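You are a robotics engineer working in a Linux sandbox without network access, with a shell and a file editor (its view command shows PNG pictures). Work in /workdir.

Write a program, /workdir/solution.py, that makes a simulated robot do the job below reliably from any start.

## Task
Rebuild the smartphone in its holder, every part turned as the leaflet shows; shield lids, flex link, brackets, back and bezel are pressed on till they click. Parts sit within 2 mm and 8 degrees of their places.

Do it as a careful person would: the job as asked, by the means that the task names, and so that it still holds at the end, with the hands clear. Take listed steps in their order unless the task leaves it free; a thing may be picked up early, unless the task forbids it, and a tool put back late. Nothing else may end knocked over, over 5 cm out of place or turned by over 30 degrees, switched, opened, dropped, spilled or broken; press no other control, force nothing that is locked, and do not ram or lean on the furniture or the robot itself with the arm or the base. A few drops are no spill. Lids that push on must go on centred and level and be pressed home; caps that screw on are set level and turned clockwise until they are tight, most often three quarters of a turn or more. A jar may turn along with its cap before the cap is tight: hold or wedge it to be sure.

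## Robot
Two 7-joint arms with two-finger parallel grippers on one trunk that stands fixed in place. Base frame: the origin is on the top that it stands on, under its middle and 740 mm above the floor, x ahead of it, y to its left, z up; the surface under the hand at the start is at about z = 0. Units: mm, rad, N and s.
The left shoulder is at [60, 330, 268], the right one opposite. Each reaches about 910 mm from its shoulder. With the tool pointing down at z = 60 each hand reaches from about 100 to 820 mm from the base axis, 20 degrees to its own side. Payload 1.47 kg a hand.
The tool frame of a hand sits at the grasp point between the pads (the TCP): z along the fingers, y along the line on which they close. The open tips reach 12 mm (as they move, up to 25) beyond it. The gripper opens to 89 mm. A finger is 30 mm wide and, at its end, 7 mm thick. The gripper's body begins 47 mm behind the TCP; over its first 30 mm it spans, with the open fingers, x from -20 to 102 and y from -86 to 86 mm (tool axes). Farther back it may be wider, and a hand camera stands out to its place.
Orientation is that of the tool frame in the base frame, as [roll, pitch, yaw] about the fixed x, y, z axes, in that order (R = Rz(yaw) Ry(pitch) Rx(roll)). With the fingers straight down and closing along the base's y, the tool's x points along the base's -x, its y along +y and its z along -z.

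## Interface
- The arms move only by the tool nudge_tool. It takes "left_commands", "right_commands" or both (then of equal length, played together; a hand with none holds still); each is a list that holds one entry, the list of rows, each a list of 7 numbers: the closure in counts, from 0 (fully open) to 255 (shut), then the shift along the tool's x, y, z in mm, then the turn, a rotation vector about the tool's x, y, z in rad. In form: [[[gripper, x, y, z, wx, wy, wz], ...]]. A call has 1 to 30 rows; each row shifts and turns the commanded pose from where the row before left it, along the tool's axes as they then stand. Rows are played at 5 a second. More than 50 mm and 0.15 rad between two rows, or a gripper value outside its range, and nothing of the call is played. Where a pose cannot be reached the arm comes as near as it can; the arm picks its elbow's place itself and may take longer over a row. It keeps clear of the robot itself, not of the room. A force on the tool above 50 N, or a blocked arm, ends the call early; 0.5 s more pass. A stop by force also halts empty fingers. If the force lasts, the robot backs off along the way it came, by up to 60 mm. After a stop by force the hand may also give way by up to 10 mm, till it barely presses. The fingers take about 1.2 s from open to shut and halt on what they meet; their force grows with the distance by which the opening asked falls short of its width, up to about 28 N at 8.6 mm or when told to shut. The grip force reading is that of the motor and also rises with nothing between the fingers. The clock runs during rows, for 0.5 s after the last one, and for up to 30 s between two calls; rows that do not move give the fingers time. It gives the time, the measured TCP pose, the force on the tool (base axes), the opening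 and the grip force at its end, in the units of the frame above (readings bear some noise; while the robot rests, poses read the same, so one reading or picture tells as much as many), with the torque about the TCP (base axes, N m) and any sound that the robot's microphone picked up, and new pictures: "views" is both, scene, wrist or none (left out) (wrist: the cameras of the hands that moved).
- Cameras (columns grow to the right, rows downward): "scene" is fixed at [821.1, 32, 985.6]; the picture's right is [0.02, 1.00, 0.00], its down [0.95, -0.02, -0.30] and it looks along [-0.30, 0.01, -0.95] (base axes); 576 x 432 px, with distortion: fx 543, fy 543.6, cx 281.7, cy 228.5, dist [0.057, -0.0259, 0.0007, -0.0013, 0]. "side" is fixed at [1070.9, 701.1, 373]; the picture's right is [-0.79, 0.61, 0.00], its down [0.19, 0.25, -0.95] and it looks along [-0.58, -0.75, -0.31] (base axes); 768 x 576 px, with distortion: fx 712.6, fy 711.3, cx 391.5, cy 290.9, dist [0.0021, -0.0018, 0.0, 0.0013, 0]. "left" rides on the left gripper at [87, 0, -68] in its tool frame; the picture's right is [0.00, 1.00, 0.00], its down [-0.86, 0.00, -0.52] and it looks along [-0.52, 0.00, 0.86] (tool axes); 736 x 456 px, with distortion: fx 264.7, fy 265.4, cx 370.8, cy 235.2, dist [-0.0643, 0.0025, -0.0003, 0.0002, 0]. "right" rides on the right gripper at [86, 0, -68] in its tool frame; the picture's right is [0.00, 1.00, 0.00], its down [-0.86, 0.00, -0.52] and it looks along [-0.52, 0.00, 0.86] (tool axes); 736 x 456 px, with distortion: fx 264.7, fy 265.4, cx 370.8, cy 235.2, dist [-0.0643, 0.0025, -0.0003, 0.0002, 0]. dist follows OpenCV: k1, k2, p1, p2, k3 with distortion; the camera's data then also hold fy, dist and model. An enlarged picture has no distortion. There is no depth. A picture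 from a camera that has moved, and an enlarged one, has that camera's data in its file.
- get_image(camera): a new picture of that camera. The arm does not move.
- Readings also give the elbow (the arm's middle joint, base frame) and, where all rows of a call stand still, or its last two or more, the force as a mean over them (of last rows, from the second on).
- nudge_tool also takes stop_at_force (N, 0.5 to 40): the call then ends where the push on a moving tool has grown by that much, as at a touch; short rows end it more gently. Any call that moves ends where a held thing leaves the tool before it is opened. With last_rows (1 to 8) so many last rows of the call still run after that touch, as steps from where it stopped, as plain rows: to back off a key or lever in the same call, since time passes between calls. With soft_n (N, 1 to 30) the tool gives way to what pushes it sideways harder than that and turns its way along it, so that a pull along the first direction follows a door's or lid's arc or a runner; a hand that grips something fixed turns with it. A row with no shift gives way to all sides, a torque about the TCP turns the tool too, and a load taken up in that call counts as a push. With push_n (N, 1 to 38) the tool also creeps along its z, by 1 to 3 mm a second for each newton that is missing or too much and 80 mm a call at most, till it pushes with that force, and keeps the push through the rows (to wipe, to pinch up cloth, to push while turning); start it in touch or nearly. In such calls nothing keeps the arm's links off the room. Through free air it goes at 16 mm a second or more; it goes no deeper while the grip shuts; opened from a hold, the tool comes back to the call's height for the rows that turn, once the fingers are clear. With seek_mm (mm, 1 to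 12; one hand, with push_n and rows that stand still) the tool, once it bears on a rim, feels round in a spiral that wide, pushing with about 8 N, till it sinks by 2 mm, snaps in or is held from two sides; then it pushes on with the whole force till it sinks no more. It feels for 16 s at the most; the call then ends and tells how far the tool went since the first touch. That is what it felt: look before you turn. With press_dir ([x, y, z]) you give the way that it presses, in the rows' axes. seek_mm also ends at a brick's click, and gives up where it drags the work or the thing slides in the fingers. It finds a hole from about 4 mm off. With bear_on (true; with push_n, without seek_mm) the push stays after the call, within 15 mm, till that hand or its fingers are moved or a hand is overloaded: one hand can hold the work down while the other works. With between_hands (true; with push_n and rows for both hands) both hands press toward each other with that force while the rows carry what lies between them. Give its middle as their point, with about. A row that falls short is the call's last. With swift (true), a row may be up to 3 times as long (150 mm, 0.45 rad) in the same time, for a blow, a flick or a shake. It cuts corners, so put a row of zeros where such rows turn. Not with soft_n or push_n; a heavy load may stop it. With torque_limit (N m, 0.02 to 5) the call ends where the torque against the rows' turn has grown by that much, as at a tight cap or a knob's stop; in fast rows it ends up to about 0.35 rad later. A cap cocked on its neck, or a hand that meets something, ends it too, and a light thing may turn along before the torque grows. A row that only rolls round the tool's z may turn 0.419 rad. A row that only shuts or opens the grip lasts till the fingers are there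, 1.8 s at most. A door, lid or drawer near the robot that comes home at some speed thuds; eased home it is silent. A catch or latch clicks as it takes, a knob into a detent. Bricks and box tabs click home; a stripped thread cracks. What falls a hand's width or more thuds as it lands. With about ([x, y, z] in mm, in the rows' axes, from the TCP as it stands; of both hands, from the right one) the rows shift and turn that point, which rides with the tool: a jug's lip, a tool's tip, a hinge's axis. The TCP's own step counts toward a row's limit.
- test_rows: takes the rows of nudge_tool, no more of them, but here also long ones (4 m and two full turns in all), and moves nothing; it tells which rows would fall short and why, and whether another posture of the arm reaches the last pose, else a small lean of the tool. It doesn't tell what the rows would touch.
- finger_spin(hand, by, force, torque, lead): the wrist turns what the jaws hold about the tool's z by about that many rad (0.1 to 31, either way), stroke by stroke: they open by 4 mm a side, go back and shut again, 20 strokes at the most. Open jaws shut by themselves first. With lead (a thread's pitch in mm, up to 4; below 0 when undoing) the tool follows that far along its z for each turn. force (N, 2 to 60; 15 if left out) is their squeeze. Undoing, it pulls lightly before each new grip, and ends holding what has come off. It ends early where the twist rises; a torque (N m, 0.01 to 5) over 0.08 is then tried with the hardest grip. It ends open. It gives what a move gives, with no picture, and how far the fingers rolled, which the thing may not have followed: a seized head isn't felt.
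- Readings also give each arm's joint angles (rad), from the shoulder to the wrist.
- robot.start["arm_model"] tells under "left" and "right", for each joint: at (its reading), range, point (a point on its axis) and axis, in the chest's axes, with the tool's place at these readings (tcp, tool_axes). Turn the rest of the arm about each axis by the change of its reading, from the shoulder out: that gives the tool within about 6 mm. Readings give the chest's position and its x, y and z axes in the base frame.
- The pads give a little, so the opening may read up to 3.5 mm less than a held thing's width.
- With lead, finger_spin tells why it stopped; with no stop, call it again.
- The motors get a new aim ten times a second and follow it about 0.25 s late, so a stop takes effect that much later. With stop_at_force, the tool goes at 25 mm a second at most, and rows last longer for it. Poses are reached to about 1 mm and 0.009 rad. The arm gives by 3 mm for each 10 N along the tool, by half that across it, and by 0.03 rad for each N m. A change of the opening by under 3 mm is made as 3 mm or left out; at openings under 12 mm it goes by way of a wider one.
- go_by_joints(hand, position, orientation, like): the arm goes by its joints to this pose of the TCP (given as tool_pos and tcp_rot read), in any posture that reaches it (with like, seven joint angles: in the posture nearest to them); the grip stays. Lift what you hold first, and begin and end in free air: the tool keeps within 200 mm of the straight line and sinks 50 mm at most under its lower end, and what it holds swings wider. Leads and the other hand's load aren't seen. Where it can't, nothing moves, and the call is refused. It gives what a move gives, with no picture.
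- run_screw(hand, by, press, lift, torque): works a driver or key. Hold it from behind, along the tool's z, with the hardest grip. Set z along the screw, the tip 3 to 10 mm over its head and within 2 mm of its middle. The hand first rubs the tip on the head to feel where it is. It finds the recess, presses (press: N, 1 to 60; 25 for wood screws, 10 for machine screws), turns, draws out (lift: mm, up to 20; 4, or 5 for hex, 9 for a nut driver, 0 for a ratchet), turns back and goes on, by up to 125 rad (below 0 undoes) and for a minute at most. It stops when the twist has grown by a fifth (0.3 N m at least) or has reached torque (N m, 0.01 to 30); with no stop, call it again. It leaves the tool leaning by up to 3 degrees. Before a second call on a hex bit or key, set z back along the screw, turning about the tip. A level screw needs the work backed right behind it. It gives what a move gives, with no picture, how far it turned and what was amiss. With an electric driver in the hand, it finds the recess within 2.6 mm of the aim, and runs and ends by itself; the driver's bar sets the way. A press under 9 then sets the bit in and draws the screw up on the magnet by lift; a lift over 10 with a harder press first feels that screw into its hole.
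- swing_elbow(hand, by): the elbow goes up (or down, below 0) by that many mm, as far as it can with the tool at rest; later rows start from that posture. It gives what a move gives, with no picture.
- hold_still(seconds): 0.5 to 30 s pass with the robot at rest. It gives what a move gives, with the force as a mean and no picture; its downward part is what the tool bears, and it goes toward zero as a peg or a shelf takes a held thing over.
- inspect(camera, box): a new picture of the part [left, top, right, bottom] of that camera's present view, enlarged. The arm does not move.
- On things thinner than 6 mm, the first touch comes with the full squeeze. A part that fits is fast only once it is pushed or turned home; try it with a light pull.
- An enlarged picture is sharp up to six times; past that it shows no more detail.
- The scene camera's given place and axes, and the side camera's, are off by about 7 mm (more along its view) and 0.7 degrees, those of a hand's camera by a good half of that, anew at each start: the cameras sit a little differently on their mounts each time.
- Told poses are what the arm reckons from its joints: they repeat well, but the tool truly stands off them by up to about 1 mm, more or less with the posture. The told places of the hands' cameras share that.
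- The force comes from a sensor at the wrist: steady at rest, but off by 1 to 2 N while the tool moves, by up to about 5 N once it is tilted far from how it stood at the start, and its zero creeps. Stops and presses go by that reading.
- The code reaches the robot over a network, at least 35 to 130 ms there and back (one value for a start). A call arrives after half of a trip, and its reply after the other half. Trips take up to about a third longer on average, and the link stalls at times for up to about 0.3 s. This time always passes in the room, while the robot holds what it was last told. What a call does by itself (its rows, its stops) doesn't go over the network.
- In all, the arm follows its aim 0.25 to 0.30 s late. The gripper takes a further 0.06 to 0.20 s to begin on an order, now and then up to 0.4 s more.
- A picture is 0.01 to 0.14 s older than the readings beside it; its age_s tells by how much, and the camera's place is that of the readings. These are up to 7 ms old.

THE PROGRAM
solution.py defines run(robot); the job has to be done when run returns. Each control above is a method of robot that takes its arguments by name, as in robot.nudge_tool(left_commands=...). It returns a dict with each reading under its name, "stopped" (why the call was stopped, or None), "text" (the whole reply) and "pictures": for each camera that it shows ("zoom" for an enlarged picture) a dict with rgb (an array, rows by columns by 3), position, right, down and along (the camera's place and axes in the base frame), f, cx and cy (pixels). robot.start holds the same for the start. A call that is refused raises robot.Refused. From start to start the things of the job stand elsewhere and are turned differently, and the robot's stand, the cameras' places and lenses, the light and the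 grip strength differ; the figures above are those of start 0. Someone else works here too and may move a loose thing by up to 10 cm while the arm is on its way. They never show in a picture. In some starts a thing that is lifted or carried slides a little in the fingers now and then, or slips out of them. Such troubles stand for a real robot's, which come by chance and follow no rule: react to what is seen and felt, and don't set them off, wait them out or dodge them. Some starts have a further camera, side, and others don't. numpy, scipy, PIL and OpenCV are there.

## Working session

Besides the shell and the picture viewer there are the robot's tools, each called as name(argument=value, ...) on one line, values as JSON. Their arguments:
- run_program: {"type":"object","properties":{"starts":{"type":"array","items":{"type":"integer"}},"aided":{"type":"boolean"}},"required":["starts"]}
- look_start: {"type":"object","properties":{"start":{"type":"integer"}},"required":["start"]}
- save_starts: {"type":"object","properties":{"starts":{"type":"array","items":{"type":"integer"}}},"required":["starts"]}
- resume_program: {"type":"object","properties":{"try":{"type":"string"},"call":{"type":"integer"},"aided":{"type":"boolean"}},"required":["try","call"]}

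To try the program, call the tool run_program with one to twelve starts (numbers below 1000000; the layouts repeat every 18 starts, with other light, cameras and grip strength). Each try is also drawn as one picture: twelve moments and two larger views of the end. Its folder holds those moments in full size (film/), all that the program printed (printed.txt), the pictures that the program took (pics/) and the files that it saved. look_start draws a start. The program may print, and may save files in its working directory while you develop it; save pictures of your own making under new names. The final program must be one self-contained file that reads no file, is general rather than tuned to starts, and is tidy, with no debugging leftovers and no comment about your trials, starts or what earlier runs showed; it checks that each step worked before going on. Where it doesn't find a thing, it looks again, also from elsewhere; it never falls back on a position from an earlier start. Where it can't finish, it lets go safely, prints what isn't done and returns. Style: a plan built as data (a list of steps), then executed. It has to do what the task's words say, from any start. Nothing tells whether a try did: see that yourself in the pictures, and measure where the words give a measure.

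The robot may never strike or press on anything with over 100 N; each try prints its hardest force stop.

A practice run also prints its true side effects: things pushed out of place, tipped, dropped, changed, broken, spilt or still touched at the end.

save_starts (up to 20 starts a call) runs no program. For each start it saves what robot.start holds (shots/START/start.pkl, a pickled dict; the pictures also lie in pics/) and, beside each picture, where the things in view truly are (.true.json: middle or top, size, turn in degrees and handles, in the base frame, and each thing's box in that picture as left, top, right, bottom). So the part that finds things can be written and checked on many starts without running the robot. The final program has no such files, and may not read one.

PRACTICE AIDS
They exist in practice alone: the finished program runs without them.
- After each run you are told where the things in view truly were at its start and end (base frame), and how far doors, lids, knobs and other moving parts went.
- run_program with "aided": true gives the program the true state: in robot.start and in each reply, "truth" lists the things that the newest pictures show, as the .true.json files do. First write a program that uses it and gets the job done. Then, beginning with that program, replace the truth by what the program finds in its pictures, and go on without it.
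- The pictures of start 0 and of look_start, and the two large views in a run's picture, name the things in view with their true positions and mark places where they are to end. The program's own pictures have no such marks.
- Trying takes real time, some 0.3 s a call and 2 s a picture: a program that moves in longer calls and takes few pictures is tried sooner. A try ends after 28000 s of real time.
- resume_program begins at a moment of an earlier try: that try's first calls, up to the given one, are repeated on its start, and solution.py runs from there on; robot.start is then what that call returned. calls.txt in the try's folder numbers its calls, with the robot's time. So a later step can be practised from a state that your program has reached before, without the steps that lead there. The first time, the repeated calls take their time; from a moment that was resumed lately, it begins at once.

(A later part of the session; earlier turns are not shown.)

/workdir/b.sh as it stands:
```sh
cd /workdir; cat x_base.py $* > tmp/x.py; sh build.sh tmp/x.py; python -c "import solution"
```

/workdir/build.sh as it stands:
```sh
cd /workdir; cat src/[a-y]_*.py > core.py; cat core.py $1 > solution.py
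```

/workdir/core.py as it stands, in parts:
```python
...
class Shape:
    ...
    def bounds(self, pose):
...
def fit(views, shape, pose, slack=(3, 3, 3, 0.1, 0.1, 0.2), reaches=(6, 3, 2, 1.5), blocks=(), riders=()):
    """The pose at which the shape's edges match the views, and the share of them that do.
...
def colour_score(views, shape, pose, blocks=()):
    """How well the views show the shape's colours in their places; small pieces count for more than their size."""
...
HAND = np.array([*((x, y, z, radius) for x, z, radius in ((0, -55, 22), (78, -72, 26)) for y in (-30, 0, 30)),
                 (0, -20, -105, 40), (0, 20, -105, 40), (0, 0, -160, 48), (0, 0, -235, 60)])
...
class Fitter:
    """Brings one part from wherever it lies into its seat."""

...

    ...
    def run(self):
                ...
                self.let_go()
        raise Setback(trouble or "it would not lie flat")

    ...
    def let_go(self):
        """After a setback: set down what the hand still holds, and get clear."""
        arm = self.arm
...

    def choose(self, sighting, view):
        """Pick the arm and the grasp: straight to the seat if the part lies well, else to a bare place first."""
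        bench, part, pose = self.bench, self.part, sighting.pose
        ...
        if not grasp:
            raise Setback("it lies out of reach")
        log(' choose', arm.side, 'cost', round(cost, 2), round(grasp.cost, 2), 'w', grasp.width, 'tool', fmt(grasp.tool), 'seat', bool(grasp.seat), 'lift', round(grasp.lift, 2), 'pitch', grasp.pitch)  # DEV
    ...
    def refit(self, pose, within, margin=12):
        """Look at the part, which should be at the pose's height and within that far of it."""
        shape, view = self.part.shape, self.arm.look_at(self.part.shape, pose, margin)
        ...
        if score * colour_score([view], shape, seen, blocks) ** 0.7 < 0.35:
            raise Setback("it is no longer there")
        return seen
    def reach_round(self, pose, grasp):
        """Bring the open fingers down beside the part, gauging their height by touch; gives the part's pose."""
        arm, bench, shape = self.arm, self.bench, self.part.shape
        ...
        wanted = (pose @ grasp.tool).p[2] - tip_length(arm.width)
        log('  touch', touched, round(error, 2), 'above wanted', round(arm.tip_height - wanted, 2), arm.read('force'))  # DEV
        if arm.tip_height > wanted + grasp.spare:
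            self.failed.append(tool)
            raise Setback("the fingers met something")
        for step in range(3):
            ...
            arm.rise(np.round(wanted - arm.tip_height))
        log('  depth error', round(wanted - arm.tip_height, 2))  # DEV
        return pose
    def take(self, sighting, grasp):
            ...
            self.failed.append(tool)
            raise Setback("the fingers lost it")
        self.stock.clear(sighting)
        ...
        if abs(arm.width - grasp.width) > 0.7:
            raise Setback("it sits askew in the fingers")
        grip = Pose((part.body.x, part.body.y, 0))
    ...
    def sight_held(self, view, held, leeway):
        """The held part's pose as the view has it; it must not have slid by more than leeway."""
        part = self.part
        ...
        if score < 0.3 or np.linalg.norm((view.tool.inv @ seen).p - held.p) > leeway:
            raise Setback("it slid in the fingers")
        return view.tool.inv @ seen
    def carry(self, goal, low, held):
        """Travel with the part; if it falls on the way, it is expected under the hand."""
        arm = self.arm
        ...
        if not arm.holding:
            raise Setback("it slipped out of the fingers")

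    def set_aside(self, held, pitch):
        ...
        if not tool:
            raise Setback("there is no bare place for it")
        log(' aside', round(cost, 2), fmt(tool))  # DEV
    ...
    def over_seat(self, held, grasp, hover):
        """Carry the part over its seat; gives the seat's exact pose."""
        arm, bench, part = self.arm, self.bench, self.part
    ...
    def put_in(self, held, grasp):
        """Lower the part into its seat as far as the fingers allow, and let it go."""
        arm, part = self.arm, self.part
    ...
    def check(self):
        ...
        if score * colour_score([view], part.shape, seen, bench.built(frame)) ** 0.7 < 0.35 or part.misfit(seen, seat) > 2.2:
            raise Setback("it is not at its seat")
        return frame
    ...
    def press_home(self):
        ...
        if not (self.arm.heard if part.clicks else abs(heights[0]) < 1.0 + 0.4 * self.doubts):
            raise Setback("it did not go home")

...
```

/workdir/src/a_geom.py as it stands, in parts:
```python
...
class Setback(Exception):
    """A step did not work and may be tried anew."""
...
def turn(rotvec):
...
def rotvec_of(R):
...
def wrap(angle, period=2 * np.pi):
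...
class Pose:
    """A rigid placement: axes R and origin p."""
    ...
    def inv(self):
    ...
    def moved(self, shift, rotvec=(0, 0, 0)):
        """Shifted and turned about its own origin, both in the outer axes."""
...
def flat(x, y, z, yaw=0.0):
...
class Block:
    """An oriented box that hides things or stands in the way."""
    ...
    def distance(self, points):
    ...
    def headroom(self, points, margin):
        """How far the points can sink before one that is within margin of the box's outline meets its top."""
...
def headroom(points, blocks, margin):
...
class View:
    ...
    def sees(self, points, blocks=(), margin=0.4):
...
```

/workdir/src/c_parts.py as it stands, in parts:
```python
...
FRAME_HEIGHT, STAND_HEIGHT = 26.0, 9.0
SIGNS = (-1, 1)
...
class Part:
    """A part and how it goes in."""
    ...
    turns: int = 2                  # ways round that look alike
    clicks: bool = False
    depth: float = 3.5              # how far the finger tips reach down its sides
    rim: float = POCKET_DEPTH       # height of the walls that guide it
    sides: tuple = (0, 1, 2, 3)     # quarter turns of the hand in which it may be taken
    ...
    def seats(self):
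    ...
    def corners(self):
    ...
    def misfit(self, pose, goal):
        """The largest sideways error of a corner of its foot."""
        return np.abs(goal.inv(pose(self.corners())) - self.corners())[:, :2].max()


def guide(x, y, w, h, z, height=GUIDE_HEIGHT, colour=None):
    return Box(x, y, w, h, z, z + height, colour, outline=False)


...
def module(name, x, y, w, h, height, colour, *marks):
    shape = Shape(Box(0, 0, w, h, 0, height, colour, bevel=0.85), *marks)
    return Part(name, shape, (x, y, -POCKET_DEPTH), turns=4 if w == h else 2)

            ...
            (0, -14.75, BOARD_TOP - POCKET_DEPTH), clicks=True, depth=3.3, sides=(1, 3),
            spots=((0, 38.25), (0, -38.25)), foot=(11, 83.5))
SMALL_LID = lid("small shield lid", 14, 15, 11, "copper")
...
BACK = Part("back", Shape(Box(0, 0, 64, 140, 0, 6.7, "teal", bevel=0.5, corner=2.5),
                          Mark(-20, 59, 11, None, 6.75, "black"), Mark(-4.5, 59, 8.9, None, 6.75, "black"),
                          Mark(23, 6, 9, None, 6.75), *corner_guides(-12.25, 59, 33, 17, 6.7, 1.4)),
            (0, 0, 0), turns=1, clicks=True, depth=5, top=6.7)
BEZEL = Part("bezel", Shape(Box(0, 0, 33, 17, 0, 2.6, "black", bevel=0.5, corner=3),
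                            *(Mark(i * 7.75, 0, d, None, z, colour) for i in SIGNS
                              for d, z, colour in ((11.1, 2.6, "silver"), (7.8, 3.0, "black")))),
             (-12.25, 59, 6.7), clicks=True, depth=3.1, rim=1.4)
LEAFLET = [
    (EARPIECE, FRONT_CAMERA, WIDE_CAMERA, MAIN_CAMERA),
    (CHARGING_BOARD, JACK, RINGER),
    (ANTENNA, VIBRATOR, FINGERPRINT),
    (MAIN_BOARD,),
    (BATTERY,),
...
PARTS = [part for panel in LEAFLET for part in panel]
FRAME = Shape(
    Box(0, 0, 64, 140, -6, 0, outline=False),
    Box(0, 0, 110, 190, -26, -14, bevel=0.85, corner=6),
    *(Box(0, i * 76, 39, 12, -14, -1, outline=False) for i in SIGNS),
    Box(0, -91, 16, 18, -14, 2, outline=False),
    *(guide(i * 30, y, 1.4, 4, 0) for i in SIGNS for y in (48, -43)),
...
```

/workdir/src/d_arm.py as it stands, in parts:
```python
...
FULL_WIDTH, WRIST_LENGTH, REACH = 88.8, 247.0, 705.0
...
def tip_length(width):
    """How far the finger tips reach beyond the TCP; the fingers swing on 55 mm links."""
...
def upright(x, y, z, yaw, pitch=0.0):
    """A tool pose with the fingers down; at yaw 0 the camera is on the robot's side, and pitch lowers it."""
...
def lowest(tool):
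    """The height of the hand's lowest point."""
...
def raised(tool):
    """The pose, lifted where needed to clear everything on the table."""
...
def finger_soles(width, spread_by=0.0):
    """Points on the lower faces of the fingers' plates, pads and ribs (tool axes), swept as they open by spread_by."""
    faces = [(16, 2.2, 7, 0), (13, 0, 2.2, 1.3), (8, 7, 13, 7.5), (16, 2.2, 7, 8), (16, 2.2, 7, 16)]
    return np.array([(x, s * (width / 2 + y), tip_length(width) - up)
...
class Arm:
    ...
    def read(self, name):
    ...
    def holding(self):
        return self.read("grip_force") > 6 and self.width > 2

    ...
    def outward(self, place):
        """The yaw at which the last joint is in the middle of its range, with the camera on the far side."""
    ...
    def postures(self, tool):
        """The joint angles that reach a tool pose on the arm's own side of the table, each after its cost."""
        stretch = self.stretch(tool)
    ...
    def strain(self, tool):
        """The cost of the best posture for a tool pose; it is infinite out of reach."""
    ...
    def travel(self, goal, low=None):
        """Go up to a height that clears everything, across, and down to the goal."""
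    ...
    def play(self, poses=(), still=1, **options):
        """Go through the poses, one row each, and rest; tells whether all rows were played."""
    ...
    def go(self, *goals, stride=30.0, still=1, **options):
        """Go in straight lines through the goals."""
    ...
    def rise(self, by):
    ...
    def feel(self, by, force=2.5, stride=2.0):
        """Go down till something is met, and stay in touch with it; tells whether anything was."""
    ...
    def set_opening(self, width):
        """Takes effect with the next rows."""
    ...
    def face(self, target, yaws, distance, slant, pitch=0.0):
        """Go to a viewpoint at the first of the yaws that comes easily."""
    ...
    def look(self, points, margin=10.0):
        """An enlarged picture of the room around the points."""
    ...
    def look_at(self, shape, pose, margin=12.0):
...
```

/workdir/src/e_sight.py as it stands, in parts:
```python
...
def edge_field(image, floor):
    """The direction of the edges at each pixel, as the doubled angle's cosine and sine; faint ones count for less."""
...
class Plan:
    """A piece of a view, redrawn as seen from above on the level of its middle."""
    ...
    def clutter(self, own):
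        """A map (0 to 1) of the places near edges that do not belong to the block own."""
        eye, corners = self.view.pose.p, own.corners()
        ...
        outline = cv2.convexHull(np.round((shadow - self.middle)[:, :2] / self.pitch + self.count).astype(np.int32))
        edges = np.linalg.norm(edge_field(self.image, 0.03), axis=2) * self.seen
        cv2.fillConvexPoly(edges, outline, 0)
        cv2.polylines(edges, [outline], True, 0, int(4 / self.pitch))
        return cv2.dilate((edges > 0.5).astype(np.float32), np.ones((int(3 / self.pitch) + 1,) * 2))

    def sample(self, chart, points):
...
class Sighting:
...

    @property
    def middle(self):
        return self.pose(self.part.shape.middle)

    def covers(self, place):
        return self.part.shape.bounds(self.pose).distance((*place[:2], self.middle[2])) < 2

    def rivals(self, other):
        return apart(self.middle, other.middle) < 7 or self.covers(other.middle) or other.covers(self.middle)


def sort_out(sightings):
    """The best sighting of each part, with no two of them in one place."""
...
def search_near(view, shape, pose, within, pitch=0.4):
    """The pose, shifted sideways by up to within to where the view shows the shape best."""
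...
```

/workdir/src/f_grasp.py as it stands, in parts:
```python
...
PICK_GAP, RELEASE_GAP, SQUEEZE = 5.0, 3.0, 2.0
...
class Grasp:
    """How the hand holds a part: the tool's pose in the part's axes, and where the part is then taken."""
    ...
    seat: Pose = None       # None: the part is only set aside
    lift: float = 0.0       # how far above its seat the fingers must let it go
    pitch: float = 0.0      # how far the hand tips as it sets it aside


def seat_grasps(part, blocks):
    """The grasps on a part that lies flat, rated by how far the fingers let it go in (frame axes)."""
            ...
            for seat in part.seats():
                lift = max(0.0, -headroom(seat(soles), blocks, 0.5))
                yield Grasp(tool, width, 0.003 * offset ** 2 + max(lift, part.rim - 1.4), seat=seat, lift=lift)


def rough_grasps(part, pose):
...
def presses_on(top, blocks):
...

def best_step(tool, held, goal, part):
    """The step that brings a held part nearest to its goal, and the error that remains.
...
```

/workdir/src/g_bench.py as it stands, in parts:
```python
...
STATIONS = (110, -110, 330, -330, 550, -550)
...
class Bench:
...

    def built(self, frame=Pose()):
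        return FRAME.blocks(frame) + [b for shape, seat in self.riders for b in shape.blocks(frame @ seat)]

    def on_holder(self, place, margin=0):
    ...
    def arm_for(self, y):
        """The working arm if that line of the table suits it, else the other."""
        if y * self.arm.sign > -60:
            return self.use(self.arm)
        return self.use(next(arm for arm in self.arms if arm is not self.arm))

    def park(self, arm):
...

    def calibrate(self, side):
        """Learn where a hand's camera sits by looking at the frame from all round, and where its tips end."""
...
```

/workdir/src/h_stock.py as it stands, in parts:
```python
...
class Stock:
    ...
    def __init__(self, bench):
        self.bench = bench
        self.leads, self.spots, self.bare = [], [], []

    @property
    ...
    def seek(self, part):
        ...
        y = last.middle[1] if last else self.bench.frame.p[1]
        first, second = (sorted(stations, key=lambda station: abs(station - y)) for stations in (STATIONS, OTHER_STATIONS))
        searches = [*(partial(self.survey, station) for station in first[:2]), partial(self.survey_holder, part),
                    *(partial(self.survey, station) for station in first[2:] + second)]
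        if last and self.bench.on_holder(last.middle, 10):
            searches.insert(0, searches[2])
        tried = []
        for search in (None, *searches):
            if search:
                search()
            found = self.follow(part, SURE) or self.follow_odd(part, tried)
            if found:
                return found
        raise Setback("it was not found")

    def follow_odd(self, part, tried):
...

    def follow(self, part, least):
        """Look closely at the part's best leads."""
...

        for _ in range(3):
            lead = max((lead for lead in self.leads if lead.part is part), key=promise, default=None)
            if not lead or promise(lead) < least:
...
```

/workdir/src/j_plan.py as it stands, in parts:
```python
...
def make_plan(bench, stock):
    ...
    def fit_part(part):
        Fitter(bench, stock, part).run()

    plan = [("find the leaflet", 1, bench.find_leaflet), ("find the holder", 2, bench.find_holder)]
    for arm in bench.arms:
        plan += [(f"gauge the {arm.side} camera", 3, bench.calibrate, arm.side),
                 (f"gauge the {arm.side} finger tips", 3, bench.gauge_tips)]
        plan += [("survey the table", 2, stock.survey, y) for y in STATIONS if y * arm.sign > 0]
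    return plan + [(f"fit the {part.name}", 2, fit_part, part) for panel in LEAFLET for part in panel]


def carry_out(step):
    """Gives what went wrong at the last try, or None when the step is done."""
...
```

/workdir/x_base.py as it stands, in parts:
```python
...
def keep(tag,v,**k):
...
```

View /workdir/tmp/a.png

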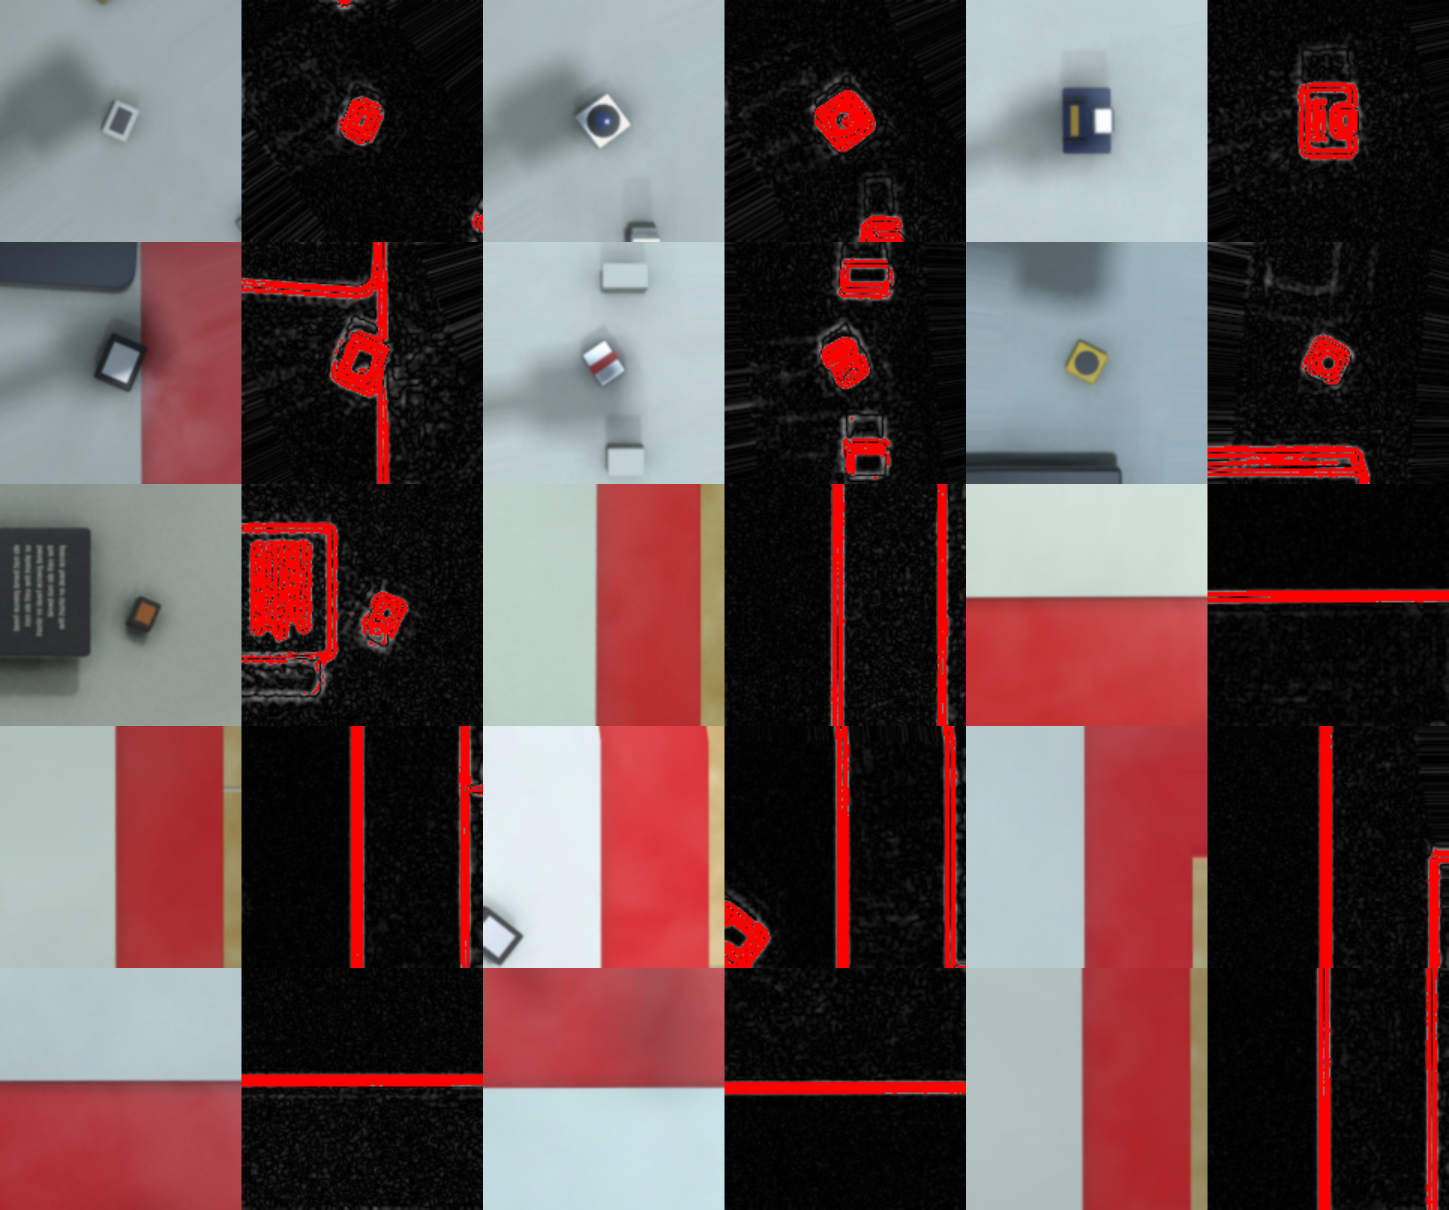

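```bash
cd /workdir && cp -r src old/src_1 && python - <<'E'
import re
def sub(f,a,b,n=1):
    s=open(f).read(); assert s.count(a)>=1,(f,a); open(f,'w').write(s.replace(a,b) if n==0 else s.replace(a,b,n))
# parts
sub('src/c_parts.py','''    clicks: bool = False
''','''    clicks: bool = False
    tippy: bool = False             # a finger that meets it may flip it out of its seat
''')
sub('src/c_parts.py','turns=4 if w == h else 2)','turns=4 if w == h else 2, tippy=True)')
sub('src/c_parts.py','spots=((0, 38.25), (0, -38.25))','spots=((0, 0), (0, 38.25), (0, -38.25))')
sub('src/c_parts.py','''        return np.abs(goal.inv(pose(self.corners())) - self.corners())[:, :2].max()
''','''        return np.abs(goal.inv(pose(self.corners())) - self.corners())[:, :2].max()

    def offset(self, pose):
        """How far a corner of its foot is from its place, given its pose in the frame's axes."""
        return min(np.abs(seat.inv(pose(self.corners())) - self.corners()).max() for seat in self.seats())
''')
sub('src/d_arm.py','''    """Points on the lower faces of the fingers' plates, pads and ribs (tool axes), swept as they open by spread_by."""
    faces = [(16, 2.2, 7, 0), (13, 0, 2.2, 1.3), (8, 7, 13, 7.5), (16, 2.2, 7, 8), (16, 2.2, 7, 16)]''',
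'''    """Points on the lower faces of the fingers and their ribs (tool axes), swept as they open by spread_by."""
    faces = [(16, 0, 7, 0), (8, 7, 13, 7.5), (16, 0, 7, 8), (16, 0, 7, 16)]''')
sub('src/e_sight.py','''        """A map (0 to 1) of the places near edges that do not belong to the block own."""''','''        """A map (0 or 1) of the things with sharp edges, other than the block own; shadows are too soft to count."""''')
sub('src/e_sight.py','''        edges = np.linalg.norm(edge_field(self.image, 0.03), axis=2) * self.seen
        cv2.fillConvexPoly(edges, outline, 0)
        cv2.polylines(edges, [outline], True, 0, int(4 / self.pitch))
        return cv2.dilate((edges > 0.5).astype(np.float32), np.ones((int(3 / self.pitch) + 1,) * 2))
''','''        fine, coarse = (cv2.GaussianBlur(self.image.mean(2), (0, 0), mm / self.pitch) for mm in (0.4, 1))
        edges = ((np.abs(fine - coarse) > 0.16) & self.seen).astype(np.uint8)
        cv2.fillConvexPoly(edges, outline, 0)
        cv2.polylines(edges, [outline], True, 0, int(6 / self.pitch))
        edges = cv2.morphologyEx(edges, cv2.MORPH_OPEN, np.ones((2, 2)))
        return cv2.morphologyEx(edges, cv2.MORPH_CLOSE, np.ones((int(7 / self.pitch) + 1,) * 2))
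''')
sub('src/f_grasp.py','''    lift: float = 0.0       # how far above its seat the fingers must let it go
''','''    lift: float = 0.0       # how far above its seat the fingers come to rest on something
    floor: float = 0.0      # how far above its seat they have to stay, lest they upset a neighbour
''')
sub('src/f_grasp.py','def seat_grasps(part, blocks):','def seat_grasps(part, blocks, tippy):')
sub('src/f_grasp.py','''                lift = max(0.0, -headroom(seat(soles), blocks, 0.5))
                yield Grasp(tool, width, 0.003 * offset ** 2 + max(lift, part.rim - 1.4), seat=seat, lift=lift)
''','''                lift = max(0.0, -headroom(seat(soles), blocks, 0.3))
                floor = 1.2 - headroom(seat(soles), tippy, 0.3)
                height = max(lift, floor, part.rim - 1.4)
                room = min((b.distance(seat(soles) + height * Z).min() for b in tippy), default=np.inf)
                cost = 0.003 * offset ** 2 + height + max(0, 2 - room)
                yield Grasp(tool, width, cost, seat=seat, lift=lift, floor=floor)
''')
sub('src/f_grasp.py','''def best_step(''','''def swept(tool, grasp, points):
    """Which of the points lie under the open fingers."""
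    x, y, _ = np.abs(tool.inv(points)).T
    return (x < 17.5) & (y > grasp.width / 2 - 1) & (y < (grasp.width + grasp.gap) / 2 + 8.5)


def best_step(''')
# bench
sub('src/g_bench.py','''    def built(self, frame=Pose()):
        return FRAME.blocks(frame) + [b for shape, seat in self.riders for b in shape.blocks(frame @ seat)]
''','''    @property
    def other(self):
        return next(arm for arm in self.arms if arm is not self.arm)

    @property
    def tippy(self):
        return [part.shape.bounds(Pose(part.seat)) for part in self.seated if part.tippy]

    def built(self, frame=Pose(), without=None):
        return FRAME.blocks(frame) + [b for part in self.seated if part is not without
                                      for b in part.shape.blocks(frame @ Pose(part.seat))]
''')
sub('src/g_bench.py','''        if y * self.arm.sign > -60:
            return self.use(self.arm)
        return self.use(next(arm for arm in self.arms if arm is not self.arm))
''','''        return self.use(self.arm if y * self.arm.sign > -60 else self.other)
''')
sub('src/g_bench.py','''    def calibrate(self, side):''','''    def sight_seat(self, view, frame, part):
        """How far a part is from its seat, as the view has it; infinite where it does not show there."""
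        blocks = self.built(frame, part)
        seen, score = fit([view], part.shape, frame @ Pose(part.seat), (1, 1, 0.5, 0.1, 0.1, 0.1), (12, 6, 3, 2, 1.5), blocks)
        score *= colour_score([view], part.shape, seen, blocks) ** 0.7
        log('  seat', part.name, fmt((frame @ Pose(part.seat)).inv @ seen), round(part.offset(frame.inv @ seen), 2), round(score, 2))  # DEV
        return part.offset(frame.inv @ seen) if score > 0.35 else np.inf

    def look_down(self):
        """A picture of the holder from straight above, and the frame's pose in it."""
        arm = self.use(self.arm)
        arm.set_opening(FULL_WIDTH)
        for _ in range(2):
            arm.face(self.frame.p, self.frame.yaw + np.pi * np.arange(2), 165, 0)
            view = arm.look(self.frame([(32 * i, 70 * j, 0) for i in SIGNS for j in SIGNS]), 12)
            frame = self.sight_frame(view)
            if frame:
                keep('review', view, F=frame)  # DEV
                return view, frame
            self.find_holder()
        raise Setback("the holder keeps moving")

    def displaced(self):
        """The parts that lie loose and uncovered in the frame and have left their seats."""
        view, frame = self.look_down()
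        loose = [part for part in self.seated if not part.clicks and view.sees(
            frame(part.corners() + part.seat + part.shape.size[2] * Z), self.built(frame, part)).mean() > 0.6]
        return [part for part in loose if self.sight_seat(view, frame, part) > 1.5]

    def calibrate(self, side):''')
# stock
sub('src/h_stock.py','''        self.leads, self.spots, self.bare = [], [], []
''','''        self.leads, self.spots, self.bare, self.stands = [], [], [], {}
''')
sub('src/h_stock.py','''        first, second = (sorted(stations, key=lambda station: abs(station - y)) for stations in (STATIONS, OTHER_STATIONS))
        searches = [*(partial(self.survey, station) for station in first[:2]), partial(self.survey_holder, part),
                    *(partial(self.survey, station) for station in first[2:] + second)]
        if last and self.bench.on_holder(last.middle, 10):
            searches.insert(0, searches[2])
        tried = []
        for search in (None, *searches):
            if search:
                search()
            found = self.follow(part, SURE) or self.follow_odd(part, tried)
            if found:
                return found
        raise Setback("it was not found")
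''','''        lines = [line for stations in (STATIONS, OTHER_STATIONS) for line in sorted(stations, key=lambda s: abs(s - y))]
        searches = [partial(self.survey, line) for line in (np.clip(y, -550, 550), *lines)]
        searches.insert(0 if last and self.bench.on_holder(last.middle, 10) else 1, partial(self.survey_holder, part))
        tried = []
        found = self.follow(part, SURE, 1 if last and last.score > 0.65 else 3)
        if not (found or last and last.score > 0.65):
            found = self.follow_odd(part, tried)
        for search in searches:
            if not found:
                search()
                found = self.follow(part, SURE) or self.follow_odd(part, tried)
        if not found:
            raise Setback("it was not found")
        return found
''')
sub('src/h_stock.py','def follow(self, part, least):','def follow(self, part, least, count=3):')
sub('src/h_stock.py','''        for _ in range(3):
            lead = max''','''        for _ in range(count):
            lead = max''')
E
cat > src/i_job.py <<'E'


# ---------------------------------------------------------------- fitting a part

ATTEMPTS = 12
HARDEST_PRESS, GIVE, SIDE_GIVE = 40.0, 0.3, 0.15     # N, and mm for each N


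class Fitter:
    """Brings one part from wherever it lies into its seat."""

    def __init__(self, bench, stock, part):
        self.bench, self.stock, self.part = bench, stock, part
        self.held, self.failed, self.moves, self.doubts = None, [], 0, 0

    @property
    def arm(self):
        return self.bench.arm

    def run(self):
        part, trouble = self.part, "it would not lie flat"
        for arm in self.bench.arms:
            arm.heard = False
        for _ in range(ATTEMPTS):
            log('==', part.name, self.arm.reply.get('t'))  # DEV
            sighting, views = self.stock.seek(part)
            try:
                if part.offset(self.bench.frame.inv @ sighting.pose) < 1.2 + part.clicks and self.doubts < 2:
                    self.doubts += 1
                else:
                    grasp = self.choose(sighting, views[0])
                    self.take(sighting, grasp)
                    if not grasp.seat:
                        self.set_aside(grasp.pitch)
                        continue
                    self.put_in(grasp)
                self.settle()
                self.stock.leads = [lead for lead in self.stock.leads if lead.part is not part]
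                self.bench.seated.append(part)
                return
            except Setback as setback:
                trouble = setback
                log('SETBACK', setback)  # DEV
                self.let_go()
        raise Setback(trouble)

    def let_go(self):
        """After a setback: set down what the hand still holds, and get clear."""
        arm = self.arm
        if arm.holding:
            self.set_aside(0)
        else:
            arm.grip(min(FULL_WIDTH, arm.width + 4))
            arm.go(raised(arm.aim))

    def choose(self, sighting, view):
        """Pick the arm and the grasp: straight to the seat if the part lies well, else to a bare place first."""
        bench, part, pose = self.bench, self.part, sighting.pose
        around = bench.built(bench.frame) + self.stock.blocks(part)
        plan = Plan(view, sighting.middle, part.shape.radius + 30, 0.5)
        clutter = plan.clutter(part.shape.bounds(pose)) * (not bench.on_holder(sighting.middle))
        suspects = [(points, plan.sample(clutter, points) + 0.02) for points in self.failed]

        def rated(grasps):
            for grasp in grasps:
                tool = pose @ grasp.tool
                soles = tool(finger_soles(grasp.width, grasp.gap))
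                cost = grasp.cost + 2 * max(0, -headroom(soles, around, 1.2) - grasp.spare)
                cost += min(1.5, 60 * plan.sample(clutter, soles[soles[:, 2] < soles[:, 2].min() + 1]).mean())
                cost += max(0, 4 - self.arm.leaflet.distance(soles).min())
                cost += sum(min(4, 8 * np.average(swept(tool, grasp, points), weights=odds)) for points, odds in suspects)
                yield cost, grasp

        def best(grasps):
            winner = np.inf, None, None
            for cost, grasp in sorted(rated(grasps), key=lambda item: item[0]):
                for arm in bench.arms if cost < winner[0] else ():
                    total = cost + 0.2 * (arm is not bench.arm) + arm.strain(pose @ grasp.tool)
                    if grasp.seat and total < winner[0]:
                        total += arm.strain(bench.frames[arm] @ grasp.seat @ grasp.tool)
                    winner = min(winner, (total, arm, grasp), key=lambda option: option[0])
            return winner

        cost, arm, grasp = best(rough_grasps(part, pose))
        if pose.tilt < 0.07:
            grasps = [*seat_grasps(part, bench.built(), bench.tippy)]
            detour = min(g.cost for g in grasps) + 1.0 + 2 * self.moves + 3 * part.large
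            cost, arm, grasp = min((cost + detour, arm, grasp), best(grasps), key=lambda option: option[0])
        if not grasp:
            raise Setback("it lies out of reach")
        log(' choose', arm.side, 'cost', round(cost, 2), round(grasp.cost, 2), 'w', grasp.width, 'tool', fmt(grasp.tool), 'seat', bool(grasp.seat), 'lift', round(grasp.lift, 2), round(grasp.floor, 2), 'pitch', grasp.pitch)  # DEV
        keep('clutter', view, part=part.name, P=pose, G=pose @ grasp.tool, w=grasp.width, chart=np.packbits(clutter > 0), n=clutter.shape)  # DEV
        bench.use(arm)
        return grasp

    def refit(self, pose, within, margin=12):
        """Look at the part, which should be at the pose's height and within that far of it."""
        shape, view = self.part.shape, self.arm.look_at(self.part.shape, pose, margin)
        blocks = self.bench.built(self.bench.frame) if self.bench.on_holder(pose.p) else []
        starts = pose, search_near(view, shape, pose, within, max(0.4, shape.radius / 60))[1]
        seen, score = max((fit([view], shape, start, (1, 1, 0.02, 0.003, 0.003, 0.05), blocks=blocks) for start in starts),
                          key=lambda item: item[1])
        keep('refit', view, part=self.part.name, P=seen)  # DEV
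        log('  refit', seen.p - pose.p, round(score, 2))  # DEV
        if score * colour_score([view], shape, seen, blocks) ** 0.7 < 0.35:
            raise Setback("it is no longer there")
        return seen

    def note_failure(self, grasp, why):
        self.failed.append(self.arm.pose(finger_soles(grasp.width, grasp.gap)))
        raise Setback(why)

    def reach_round(self, pose, grasp):
        """Bring the open fingers down beside the part, gauging their height by touch; gives the part's pose."""
        arm, bench, shape = self.arm, self.bench, self.part.shape
        arm.set_opening(grasp.width + grasp.gap)
        tool = pose @ grasp.tool
        arm.travel(tool.moved(max(20, shape.bounds(pose).corners()[:, 2].max() - lowest(tool) + 15) * Z), tool)
        pose = self.refit(pose, 5)
        tool = pose @ grasp.tool
        bottom, top = np.sort(shape.bounds(pose).corners()[:, 2])[[0, -1]]
        arm.go(tool.moved((top + 8 - lowest(tool)) * Z))
        if bench.on_holder(pose.p):
            arm.feel(arm.tip_height - tool.p[2] + tip_length(arm.width), stride=1)
        else:
            stand = STAND_HEIGHT * (abs(bottom - STAND_HEIGHT - bench.mat) < 2)
            touched = arm.feel(arm.tip_height - bottom + stand + 2)
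            error = min((arm.tip_height + height - bottom for height in (0, stand)), key=abs)
            if touched and grasp.seat and abs(error) < 1.3:
                pose = pose.moved(error * Z)
            log('  touch', touched, round(error, 2), arm.read('force'))  # DEV
        wanted = (pose @ grasp.tool).p[2] - tip_length(arm.width)
        if arm.tip_height > wanted + grasp.spare:
            log('  above wanted', round(arm.tip_height - wanted, 2))  # DEV
            self.note_failure(grasp, "the fingers met something")
        for step in range(3):
            if abs(wanted - arm.tip_height) < 0.5 or (not step and arm.tip_height > wanted):
                break
            arm.rise(np.round(wanted - arm.tip_height))
        log('  depth error', round(wanted - arm.tip_height, 2))  # DEV
        return pose

    def take(self, sighting, grasp):
        """Pick the part up, and note its pose in the tool's axes."""
        arm, bench, part = self.arm, self.bench, self.part
        pose = self.reach_round(sighting.pose, grasp)
        if grasp.seat:
            pose = self.refit(pose, 1.5)
        if abs(pose.p[2] - STAND_HEIGHT - bench.mat) < 2 and pose.tilt < 0.07 and not bench.on_holder(pose.p):
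            self.stock.stands.setdefault(part, pose)
        self.held = arm.pose.inv @ pose
        arm.grip(grasp.width - SQUEEZE)
        log('  shut', arm.width, arm.read('grip_force'), arm.read('force'))  # DEV
        if not (arm.holding and arm.rise(10) and arm.holding):
            self.note_failure(grasp, "the fingers lost it")
        self.stock.clear(sighting)
        self.stock.expect(part, pose)
        self.failed, self.doubts = [], 0
        if grasp.seat:
            if abs(arm.width - grasp.width) > 0.7:
                raise Setback("it sits askew in the fingers")
            grip = Pose((part.body.x, part.body.y, 0))
            squared = turn(-wrap(self.held.yaw, np.pi / 2) * Z) @ self.held.R
            self.held = Pose((self.held @ grip).p * (1, 0, 1), squared) @ grip.inv
            self.held = self.sight_held(arm.look_at(part.shape, arm.pose @ self.held), 1.0)

    def sight_held(self, view, leeway):
        """The held part's pose as the view has it; it must not have slid by more than leeway."""
        part, held = self.part, self.held
        seen, score = fit([view], part.shape, view.tool @ held, (1, 1, 0.05, 0.02, 0.02, 0.02), (14, 7, 3, 2, 1.5))
        keep('held', view, part=part.name, P=seen)  # DEV
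        log('  held', (view.tool.inv @ seen).p - held.p, np.degrees(rotvec_of((view.tool.inv @ seen).R @ held.R.T)), round(score, 2), self.arm.width)  # DEV
        if score < 0.3 or np.linalg.norm((view.tool.inv @ seen).p - held.p) > leeway:
            raise Setback("it slid in the fingers")
        return view.tool.inv @ seen

    def carry(self, goal, low):
        """Travel with the part; if it falls on the way, it is expected under the hand."""
        arm = self.arm
        try:
            arm.travel(goal, low)
        finally:
            if not arm.holding:
                pose = arm.pose @ self.held
                ground = self.bench.frame.p[2] if self.bench.on_holder(pose.p, -20) else self.bench.mat
                self.stock.expect(self.part, flat(*pose.p[:2], ground, pose.yaw))
        if not arm.holding:
            raise Setback("it slipped out of the fingers")

    def resting_places(self, pitch):
        """Where the held part may be set down, the best first: the cost, the place and the hand's yaw."""
        arm, stand = self.arm, self.stock.stands.get(self.part)
        if stand and not pitch:
            for yaw in stand.yaw - (upright(0, 0, 0, 0) @ self.held).yaw + np.pi * np.arange(2):
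                yield -1, stand.p, yaw
        for cost, place in self.stock.bare_places(self.part, arm.pose.p):
            for wrist in (0, 0.5, -0.5, 1, -1, 1.5, -1.5):
                yield cost, np.array([*place[:2], self.bench.mat]), arm.outward(place) + wrist

    def set_aside(self, pitch):
        """Set the held part down on its stand or on a bare place of the mat, with the hand tipped by pitch."""
        arm, bench, shape, held = self.arm, self.bench, self.part.shape, self.held
        things = bench.built(bench.frame) + self.stock.blocks(self.part)
        things += [Block(Pose(place), np.full(3, 8)) for place, _ in self.stock.spots]
        best = np.inf, None, None
        for cost, place, yaw in self.resting_places(pitch):
            if cost < best[0]:
                tool = upright(0, 0, 0, yaw, -pitch)
                bottom = min(lowest(tool), shape.bounds(tool @ held).corners()[:, 2].min())
                tool = tool.moved((*(place - (tool @ held)(shape.middle))[:2], place[2] - bottom))
                cost += max(0, 6 - min(np.min(thing.distance(tool(HAND[:, :3])) - HAND[:, 3]) for thing in things))
                if cost < best[0]:
                    best = min(best, (cost + arm.strain(tool), tool, place), key=lambda item: item[0])
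        cost, tool, place = best
        if not tool:
            raise Setback("there is no bare place for it")
        log(' aside', round(cost, 2), fmt(tool))  # DEV
        self.moves += 1
        self.carry(tool.moved(8 * Z), tool)
        touched = arm.feel(16)
        log('  down', touched, arm.pose.p - tool.p, arm.read('force'), arm.read('joint angles'))  # DEV
        pose = arm.pose @ held
        arm.grip(min(FULL_WIDTH, arm.width + 6))
        self.stock.expect(self.part, flat(*pose(shape.middle)[:2], place[2], pose.yaw))
        arm.go(raised(arm.aim))

    def steer(self, goal, tolerance):
        arm = self.arm
        for _ in range(5):
            error, shift, rotvec = best_step(arm.pose, self.held, goal, self.part)
            if self.part.misfit(arm.pose @ self.held, goal) < max(tolerance, error + 0.03) and not shift[2]:
                return
            arm.play([arm.aim.moved(shift, rotvec)], still=2)

    def over_seat(self, grasp, hover):
        """Carry the part over its seat; gives the seat's exact pose."""
        arm, bench, part = self.arm, self.bench, self.part
        for _ in range(2):
            tool = bench.frame @ grasp.seat @ self.held.inv
            self.carry(tool.moved((hover + 5) * Z), tool)
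            view = arm.look_at(part.shape, arm.pose @ self.held, 30)
            seen = arm.pose @ self.sight_held(view, 0.6)
            frame = bench.sight_frame(view, part.shape.blocks(seen))
            if frame:
                keep('seat', view, part=part.name, P=seen, F=frame)  # DEV
                return frame @ grasp.seat
            bench.use(bench.other)
            try:
                bench.find_holder()
            finally:
                bench.use(arm)
        raise Setback("the holder keeps moving")

    def put_in(self, grasp):
        """Lower the part into its seat as far as the fingers allow, and let it go."""
        arm, part = self.arm, self.part
        clear = max(part.rim, grasp.lift)
        hover = grasp.floor if grasp.floor > clear else clear + 1.5
        seat = self.over_seat(grasp, hover)
        self.stock.expect(part, seat)
        for attempt in range(8):
            tolerance = 0.15 + 0.03 * attempt
            self.steer(seat.moved(hover * Z), tolerance)
            free, pose = arm.read("force")[2], arm.pose @ self.held
            log('  steered', fmt(seat.inv @ pose))  # DEV
            for _ in range(int(np.clip(hover - grasp.floor + 0.5, 0, 7))):
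                arm.rise(-1)
                pose = arm.pose @ self.held
                if arm.read("force")[2] - free > 1.5 or not arm.holding:
                    break
            log('     down', (seat.inv @ pose).p, round(part.misfit(pose, seat), 2), round(arm.read("force")[2] - free, 1))  # DEV
            if (seat.inv @ pose).p[2] < part.rim - 0.9 or part.misfit(pose, seat) < tolerance + 0.15 or not arm.holding:
                break
            arm.rise(2)
        arm.grip(grasp.width + RELEASE_GAP)
        arm.rise(25)

    def check(self):
        """See that the part is at its seat; gives the frame's exact pose and the part's offset."""
        bench, part = self.bench, self.part
        seat = bench.frame @ Pose(part.seat)
        view = self.arm.look_at(part.shape, seat, 30)
        frame = bench.sight_frame(view, part.shape.blocks(seat))
        if not frame:
            view, frame = bench.look_down()
        keep('after', view, part=part.name, P=frame @ Pose(part.seat), F=frame)  # DEV
        offset = bench.sight_seat(view, frame, part)
        if offset > 2.6:
            raise Setback("it is not at its seat")
        return frame, offset

    def press(self, spot, frame):
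        """Press with the shut fingers, ever harder if the part is to click; gives its height over its seat."""
        arm, part = self.arm, self.part
        top = np.add(part.seat, (*spot, part.top))
        options = sorted(presses_on(top, self.bench.built()), key=lambda option: -option[1])[:8]
        tool = frame @ max(options, key=lambda option: option[1] - 0.3 * arm.strain(frame @ option[0]))[0]
        arm.set_opening(0)
        arm.travel(tool.moved(6 * Z), tool)
        free = arm.read("force")
        arm.feel(9, stride=1)
        touch, height = arm.aim, frame.inv((*arm.pose.p[:2], arm.tip_height))[2] - top[2]
        log('     touch', round(height, 2), arm.read('force') - free, arm.heard)  # DEV
        for _ in range(10 if part.clicks else 1):
            force = arm.read("force") - free
            step = min(2.0, GIVE * ((HARDEST_PRESS if part.clicks else 7) - force[2]))
            if arm.heard or height > 2.8 or step < 0.5:
                break
            arm.play([arm.aim.moved((*(1.5 * SIDE_GIVE * force[:2]), -step))], still=2)
            log('     press', round(frame.inv((*arm.pose.p[:2], arm.tip_height))[2] - top[2], 2), arm.read('force') - free, arm.heard, arm.reply['stopped'] or '')  # DEV
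        arm.go(touch, touch.moved(25 * Z), still=0)
        arm.grip(12)
        return height

    def settle(self):
        """Make sure that the part is home: by its click if it has one, else by sight."""
        frame, offset = self.check()
        if self.part.clicks:
            heights = [self.press(spot, frame) for spot in self.part.spots if not self.arm.heard]
            self.check()
            home = self.arm.heard or (self.doubts and max(heights) < 0.3)
        else:
            if offset > 1.0:
                self.press((0, 0), frame)
                frame, offset = self.check()
            home = offset < 1.0 + 0.4 * self.doubts
        if not home:
            raise Setback("it did not go home")
E
python - <<'E'
def sub(f,a,b,n=1):
    s=open(f).read(); assert s.count(a)>=1,(f,a); open(f,'w').write(s.replace(a,b,n))
sub('/workdir/src/j_plan.py','''        Fitter(bench, stock, part).run()

''','''        Fitter(bench, stock, part).run()

    def review():
        displaced = bench.displaced()
        for part in displaced:
            bench.seated.remove(part)
            stock.expect(part, bench.frame @ Pose(part.seat))
        for part in displaced:
            fit_part(part)

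''')
sub('/workdir/src/j_plan.py','''    return plan + [(f"fit the {part.name}", 2, fit_part, part) for panel in LEAFLET for part in panel]
''','''    for panel in LEAFLET:
        plan += [(f"fit the {part.name}", 1, fit_part, part) for part in panel]
        if BACK not in panel and BEZEL not in panel:
            plan.append(("check the parts in the frame", 1, review))
    return plan
''')
E
sh b.sh x_none.py && cat > t1.py <<'E'
from lv import *
import time
class B: seated=[]
for part in PARTS:
    blocks=FRAME.blocks(Pose())+[b for p in B.seated for b in p.shape.blocks(Pose(p.seat))]
    tippy=[p.shape.bounds(Pose(p.seat)) for p in B.seated if p.tippy]
    t=time.time(); gs=sorted(seat_grasps(part,blocks,tippy),key=lambda g:g.cost)
    out=[];seen=set()
    for g in gs:
        T=g.seat@g.tool; k=(round(abs(T.R[0,1])),round(T.p[0]-part.seat[0],1),round(T.p[1]-part.seat[1],1))
        if k not in seen: seen.add(k); out.append(f"{'vu'[k[0]]}({k[1]},{k[2]}) c{g.cost:.1f} l{g.lift:.1f} f{max(g.floor,0):.1f}")
    print(part.name,round(time.time()-t,1),' | '.join(out[:5]))
    B.seated.append(part)
E
python t1.py
```

```text
earpiece 0.2 v(0.0,0.0) c2.8 l2.8 f0.0 | u(0.0,0.0) c2.8 l2.8 f0.0 | v(1.5,0.0) c2.8 l2.8 f0.0 | v(-1.5,0.0) c2.8 l2.8 f0.0 | u(0.0,1.5) c2.8 l2.8 f0.0
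front camera 0.2 v(-10.5,0.0) c3.0 l1.8 f0.0 | v(0.0,0.0) c3.3 l1.8 f0.0 | v(1.5,0.0) c3.3 l1.8 f0.0 | v(-1.5,0.0) c3.3 l1.8 f0.0 | v(3.0,0.0) c3.3 l1.8 f0.0
wide camera 0.3 v(-10.5,0.0) c2.6 l2.3 f0.0 | v(-9.0,0.0) c2.7 l2.3 f0.0 | v(0.0,0.0) c3.3 l2.3 f0.0 | v(1.5,0.0) c3.3 l2.3 f0.0 | v(-1.5,0.0) c3.3 l2.3 f0.0
main camera 0.3 v(-9.0,0.0) c2.5 l2.3 f0.0 | v(-10.5,0.0) c2.6 l2.3 f0.0 | v(-7.5,0.0) c3.1 l2.3 f0.0 | v(0.0,0.0) c3.3 l2.3 f0.0 | v(1.5,0.0) c3.3 l2.3 f0.0
charging board 0.1 u(0.0,7.5) c2.0 l1.8 f0.0 | u(0.0,9.0) c2.0 l1.8 f0.0 | u(0.0,10.5) c2.1 l1.8 f0.0 | u(0.0,0.0) c3.9 l3.9 f0.0 | u(0.0,1.5) c3.9 l3.9 f0.0
headphone jack 0.2 v(3.0,0.0) c1.8 l1.8 f0.0 | v(4.5,0.0) c1.9 l1.8 f0.0 | v(6.0,0.0) c1.9 l1.8 f0.0 | v(7.5,0.0) c2.0 l1.8 f0.0 | v(9.0,0.0) c2.0 l1.8 f0.0
ringer 0.2 v(-1.5,0.0) c1.8 l1.8 f0.0 | v(-3.0,0.0) c1.8 l1.8 f0.0 | v(-4.5,0.0) c1.9 l1.8 f0.0 | v(-6.0,0.0) c1.9 l1.8 f0.0 | v(-7.5,0.0) c2.0 l1.8 f0.0
antenna 0.2 v(0.0,0.0) c0.8 l0.7 f0.0 | u(0.0,0.0) c0.8 l0.7 f0.0 | v(1.5,0.0) c0.8 l0.7 f0.0 | v(-1.5,0.0) c0.8 l0.7 f0.0 | u(0.0,1.5) c0.8 l0.7 f0.0
vibration unit 0.2 u(0.0,10.5) c2.1 l0.7 f0.0 | u(0.0,3.0) c3.8 l2.8 f0.0 | u(0.0,4.5) c3.9 l2.8 f0.0 | u(0.0,6.0) c3.9 l2.8 f0.0 | u(0.0,7.5) c4.0 l2.8 f0.0
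fingerprint sensor 0.3 u(0.0,7.5) c1.0 l0.7 f0.0 | u(0.0,9.0) c1.0 l0.7 f0.0 | u(0.0,10.5) c1.1 l0.7 f0.0 | u(0.0,0.0) c1.3 l0.7 f0.0 | u(0.0,1.5) c1.3 l0.7 f0.0
main board 0.1 u(-0.0,-4.5) c1.9 l1.8 f0.0 | u(-0.0,-6.0) c3.4 l1.8 f0.0 | u(0.0,0.0) c3.9 l3.9 f0.0 | u(-0.0,-1.5) c3.9 l3.9 f0.0 | u(-0.0,-3.0) c3.9 l3.9 f0.0
battery 0.2 u(0.0,0.0) c5.5 l3.5 f4.7 | u(0.0,1.5) c5.5 l3.5 f4.7 | u(0.0,-1.5) c5.5 l3.5 f4.7 | u(0.0,3.0) c5.5 l3.5 f4.7 | u(0.0,-3.0) c5.5 l3.5 f4.7
small shield lid 0.3 u(0.0,-4.5) c2.3 l2.2 f0.0 | u(-0.0,-6.0) c2.3 l2.2 f0.0 | u(-0.0,-7.5) c2.4 l2.2 f0.0 | u(-0.0,-9.0) c2.4 l2.2 f0.0 | u(0.0,-3.0) c3.2 l2.2 f0.0
large shield lid 0.4 u(-0.0,-6.0) c2.3 l2.2 f0.0 | u(-0.0,-7.5) c2.4 l2.2 f0.0 | u(-0.0,-9.0) c2.4 l2.2 f0.0 | u(-0.0,-10.5) c2.5 l2.2 f0.0 | u(0.0,-4.5) c2.8 l2.2 f0.0
flex link 0.2 u(0.0,30.8) c2.6 l2.4 f0.0 | u(0.0,29.2) c2.6 l2.4 f0.0 | u(0.0,27.8) c2.7 l2.4 f0.0 | u(0.0,38.2) c3.3 l3.3 f0.0 | u(0.0,36.8) c3.3 l3.3 f0.0
black bracket 0.2 u(-0.0,-6.0) c0.9 l0.2 f0.0 | u(-0.0,-7.5) c1.0 l0.2 f0.0 | u(-0.0,-9.0) c1.0 l0.0 f0.0 | u(0.0,0.0) c1.1 l0.2 f0.0 | u(-0.0,-1.5) c1.1 l0.2 f0.0
silver bracket 0.2 u(0.0,6.0) c0.9 l0.0 f0.0 | u(0.0,7.5) c1.0 l0.2 f0.0 | u(0.0,9.0) c1.0 l0.2 f0.0 | u(0.0,10.5) c1.1 l0.2 f0.0 | u(0.0,4.5) c1.6 l0.0 f0.0
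back 0.1 u(0.0,0.0) c0.8 l0.0 f0.0 | u(0.0,1.5) c0.8 l0.0 f0.0 | u(-0.0,-1.5) c0.8 l0.0 f0.0 | u(0.0,3.0) c0.8 l0.0 f0.0 | u(-0.0,-3.0) c0.8 l0.0 f0.0
bezel 0.4 v(0.0,0.0) c1.9 l1.9 f0.0 | u(0.0,0.0) c1.9 l1.9 f0.0 | v(1.5,0.0) c1.9 l1.9 f0.0 | v(-1.5,0.0) c1.9 l1.9 f0.0 | u(0.0,1.5) c1.9 l1.9 f0.0
```

```bash
cd /workdir && sed -i 's/    (ANTENNA, VIBRATOR, FINGERPRINT),/    (VIBRATOR, ANTENNA, FINGERPRINT),/' src/c_parts.py && sh b.sh x_none.py && python -m pyflakes solution.py 2>&1 | head
```

```text
python3.13: No module named pyflakes
```

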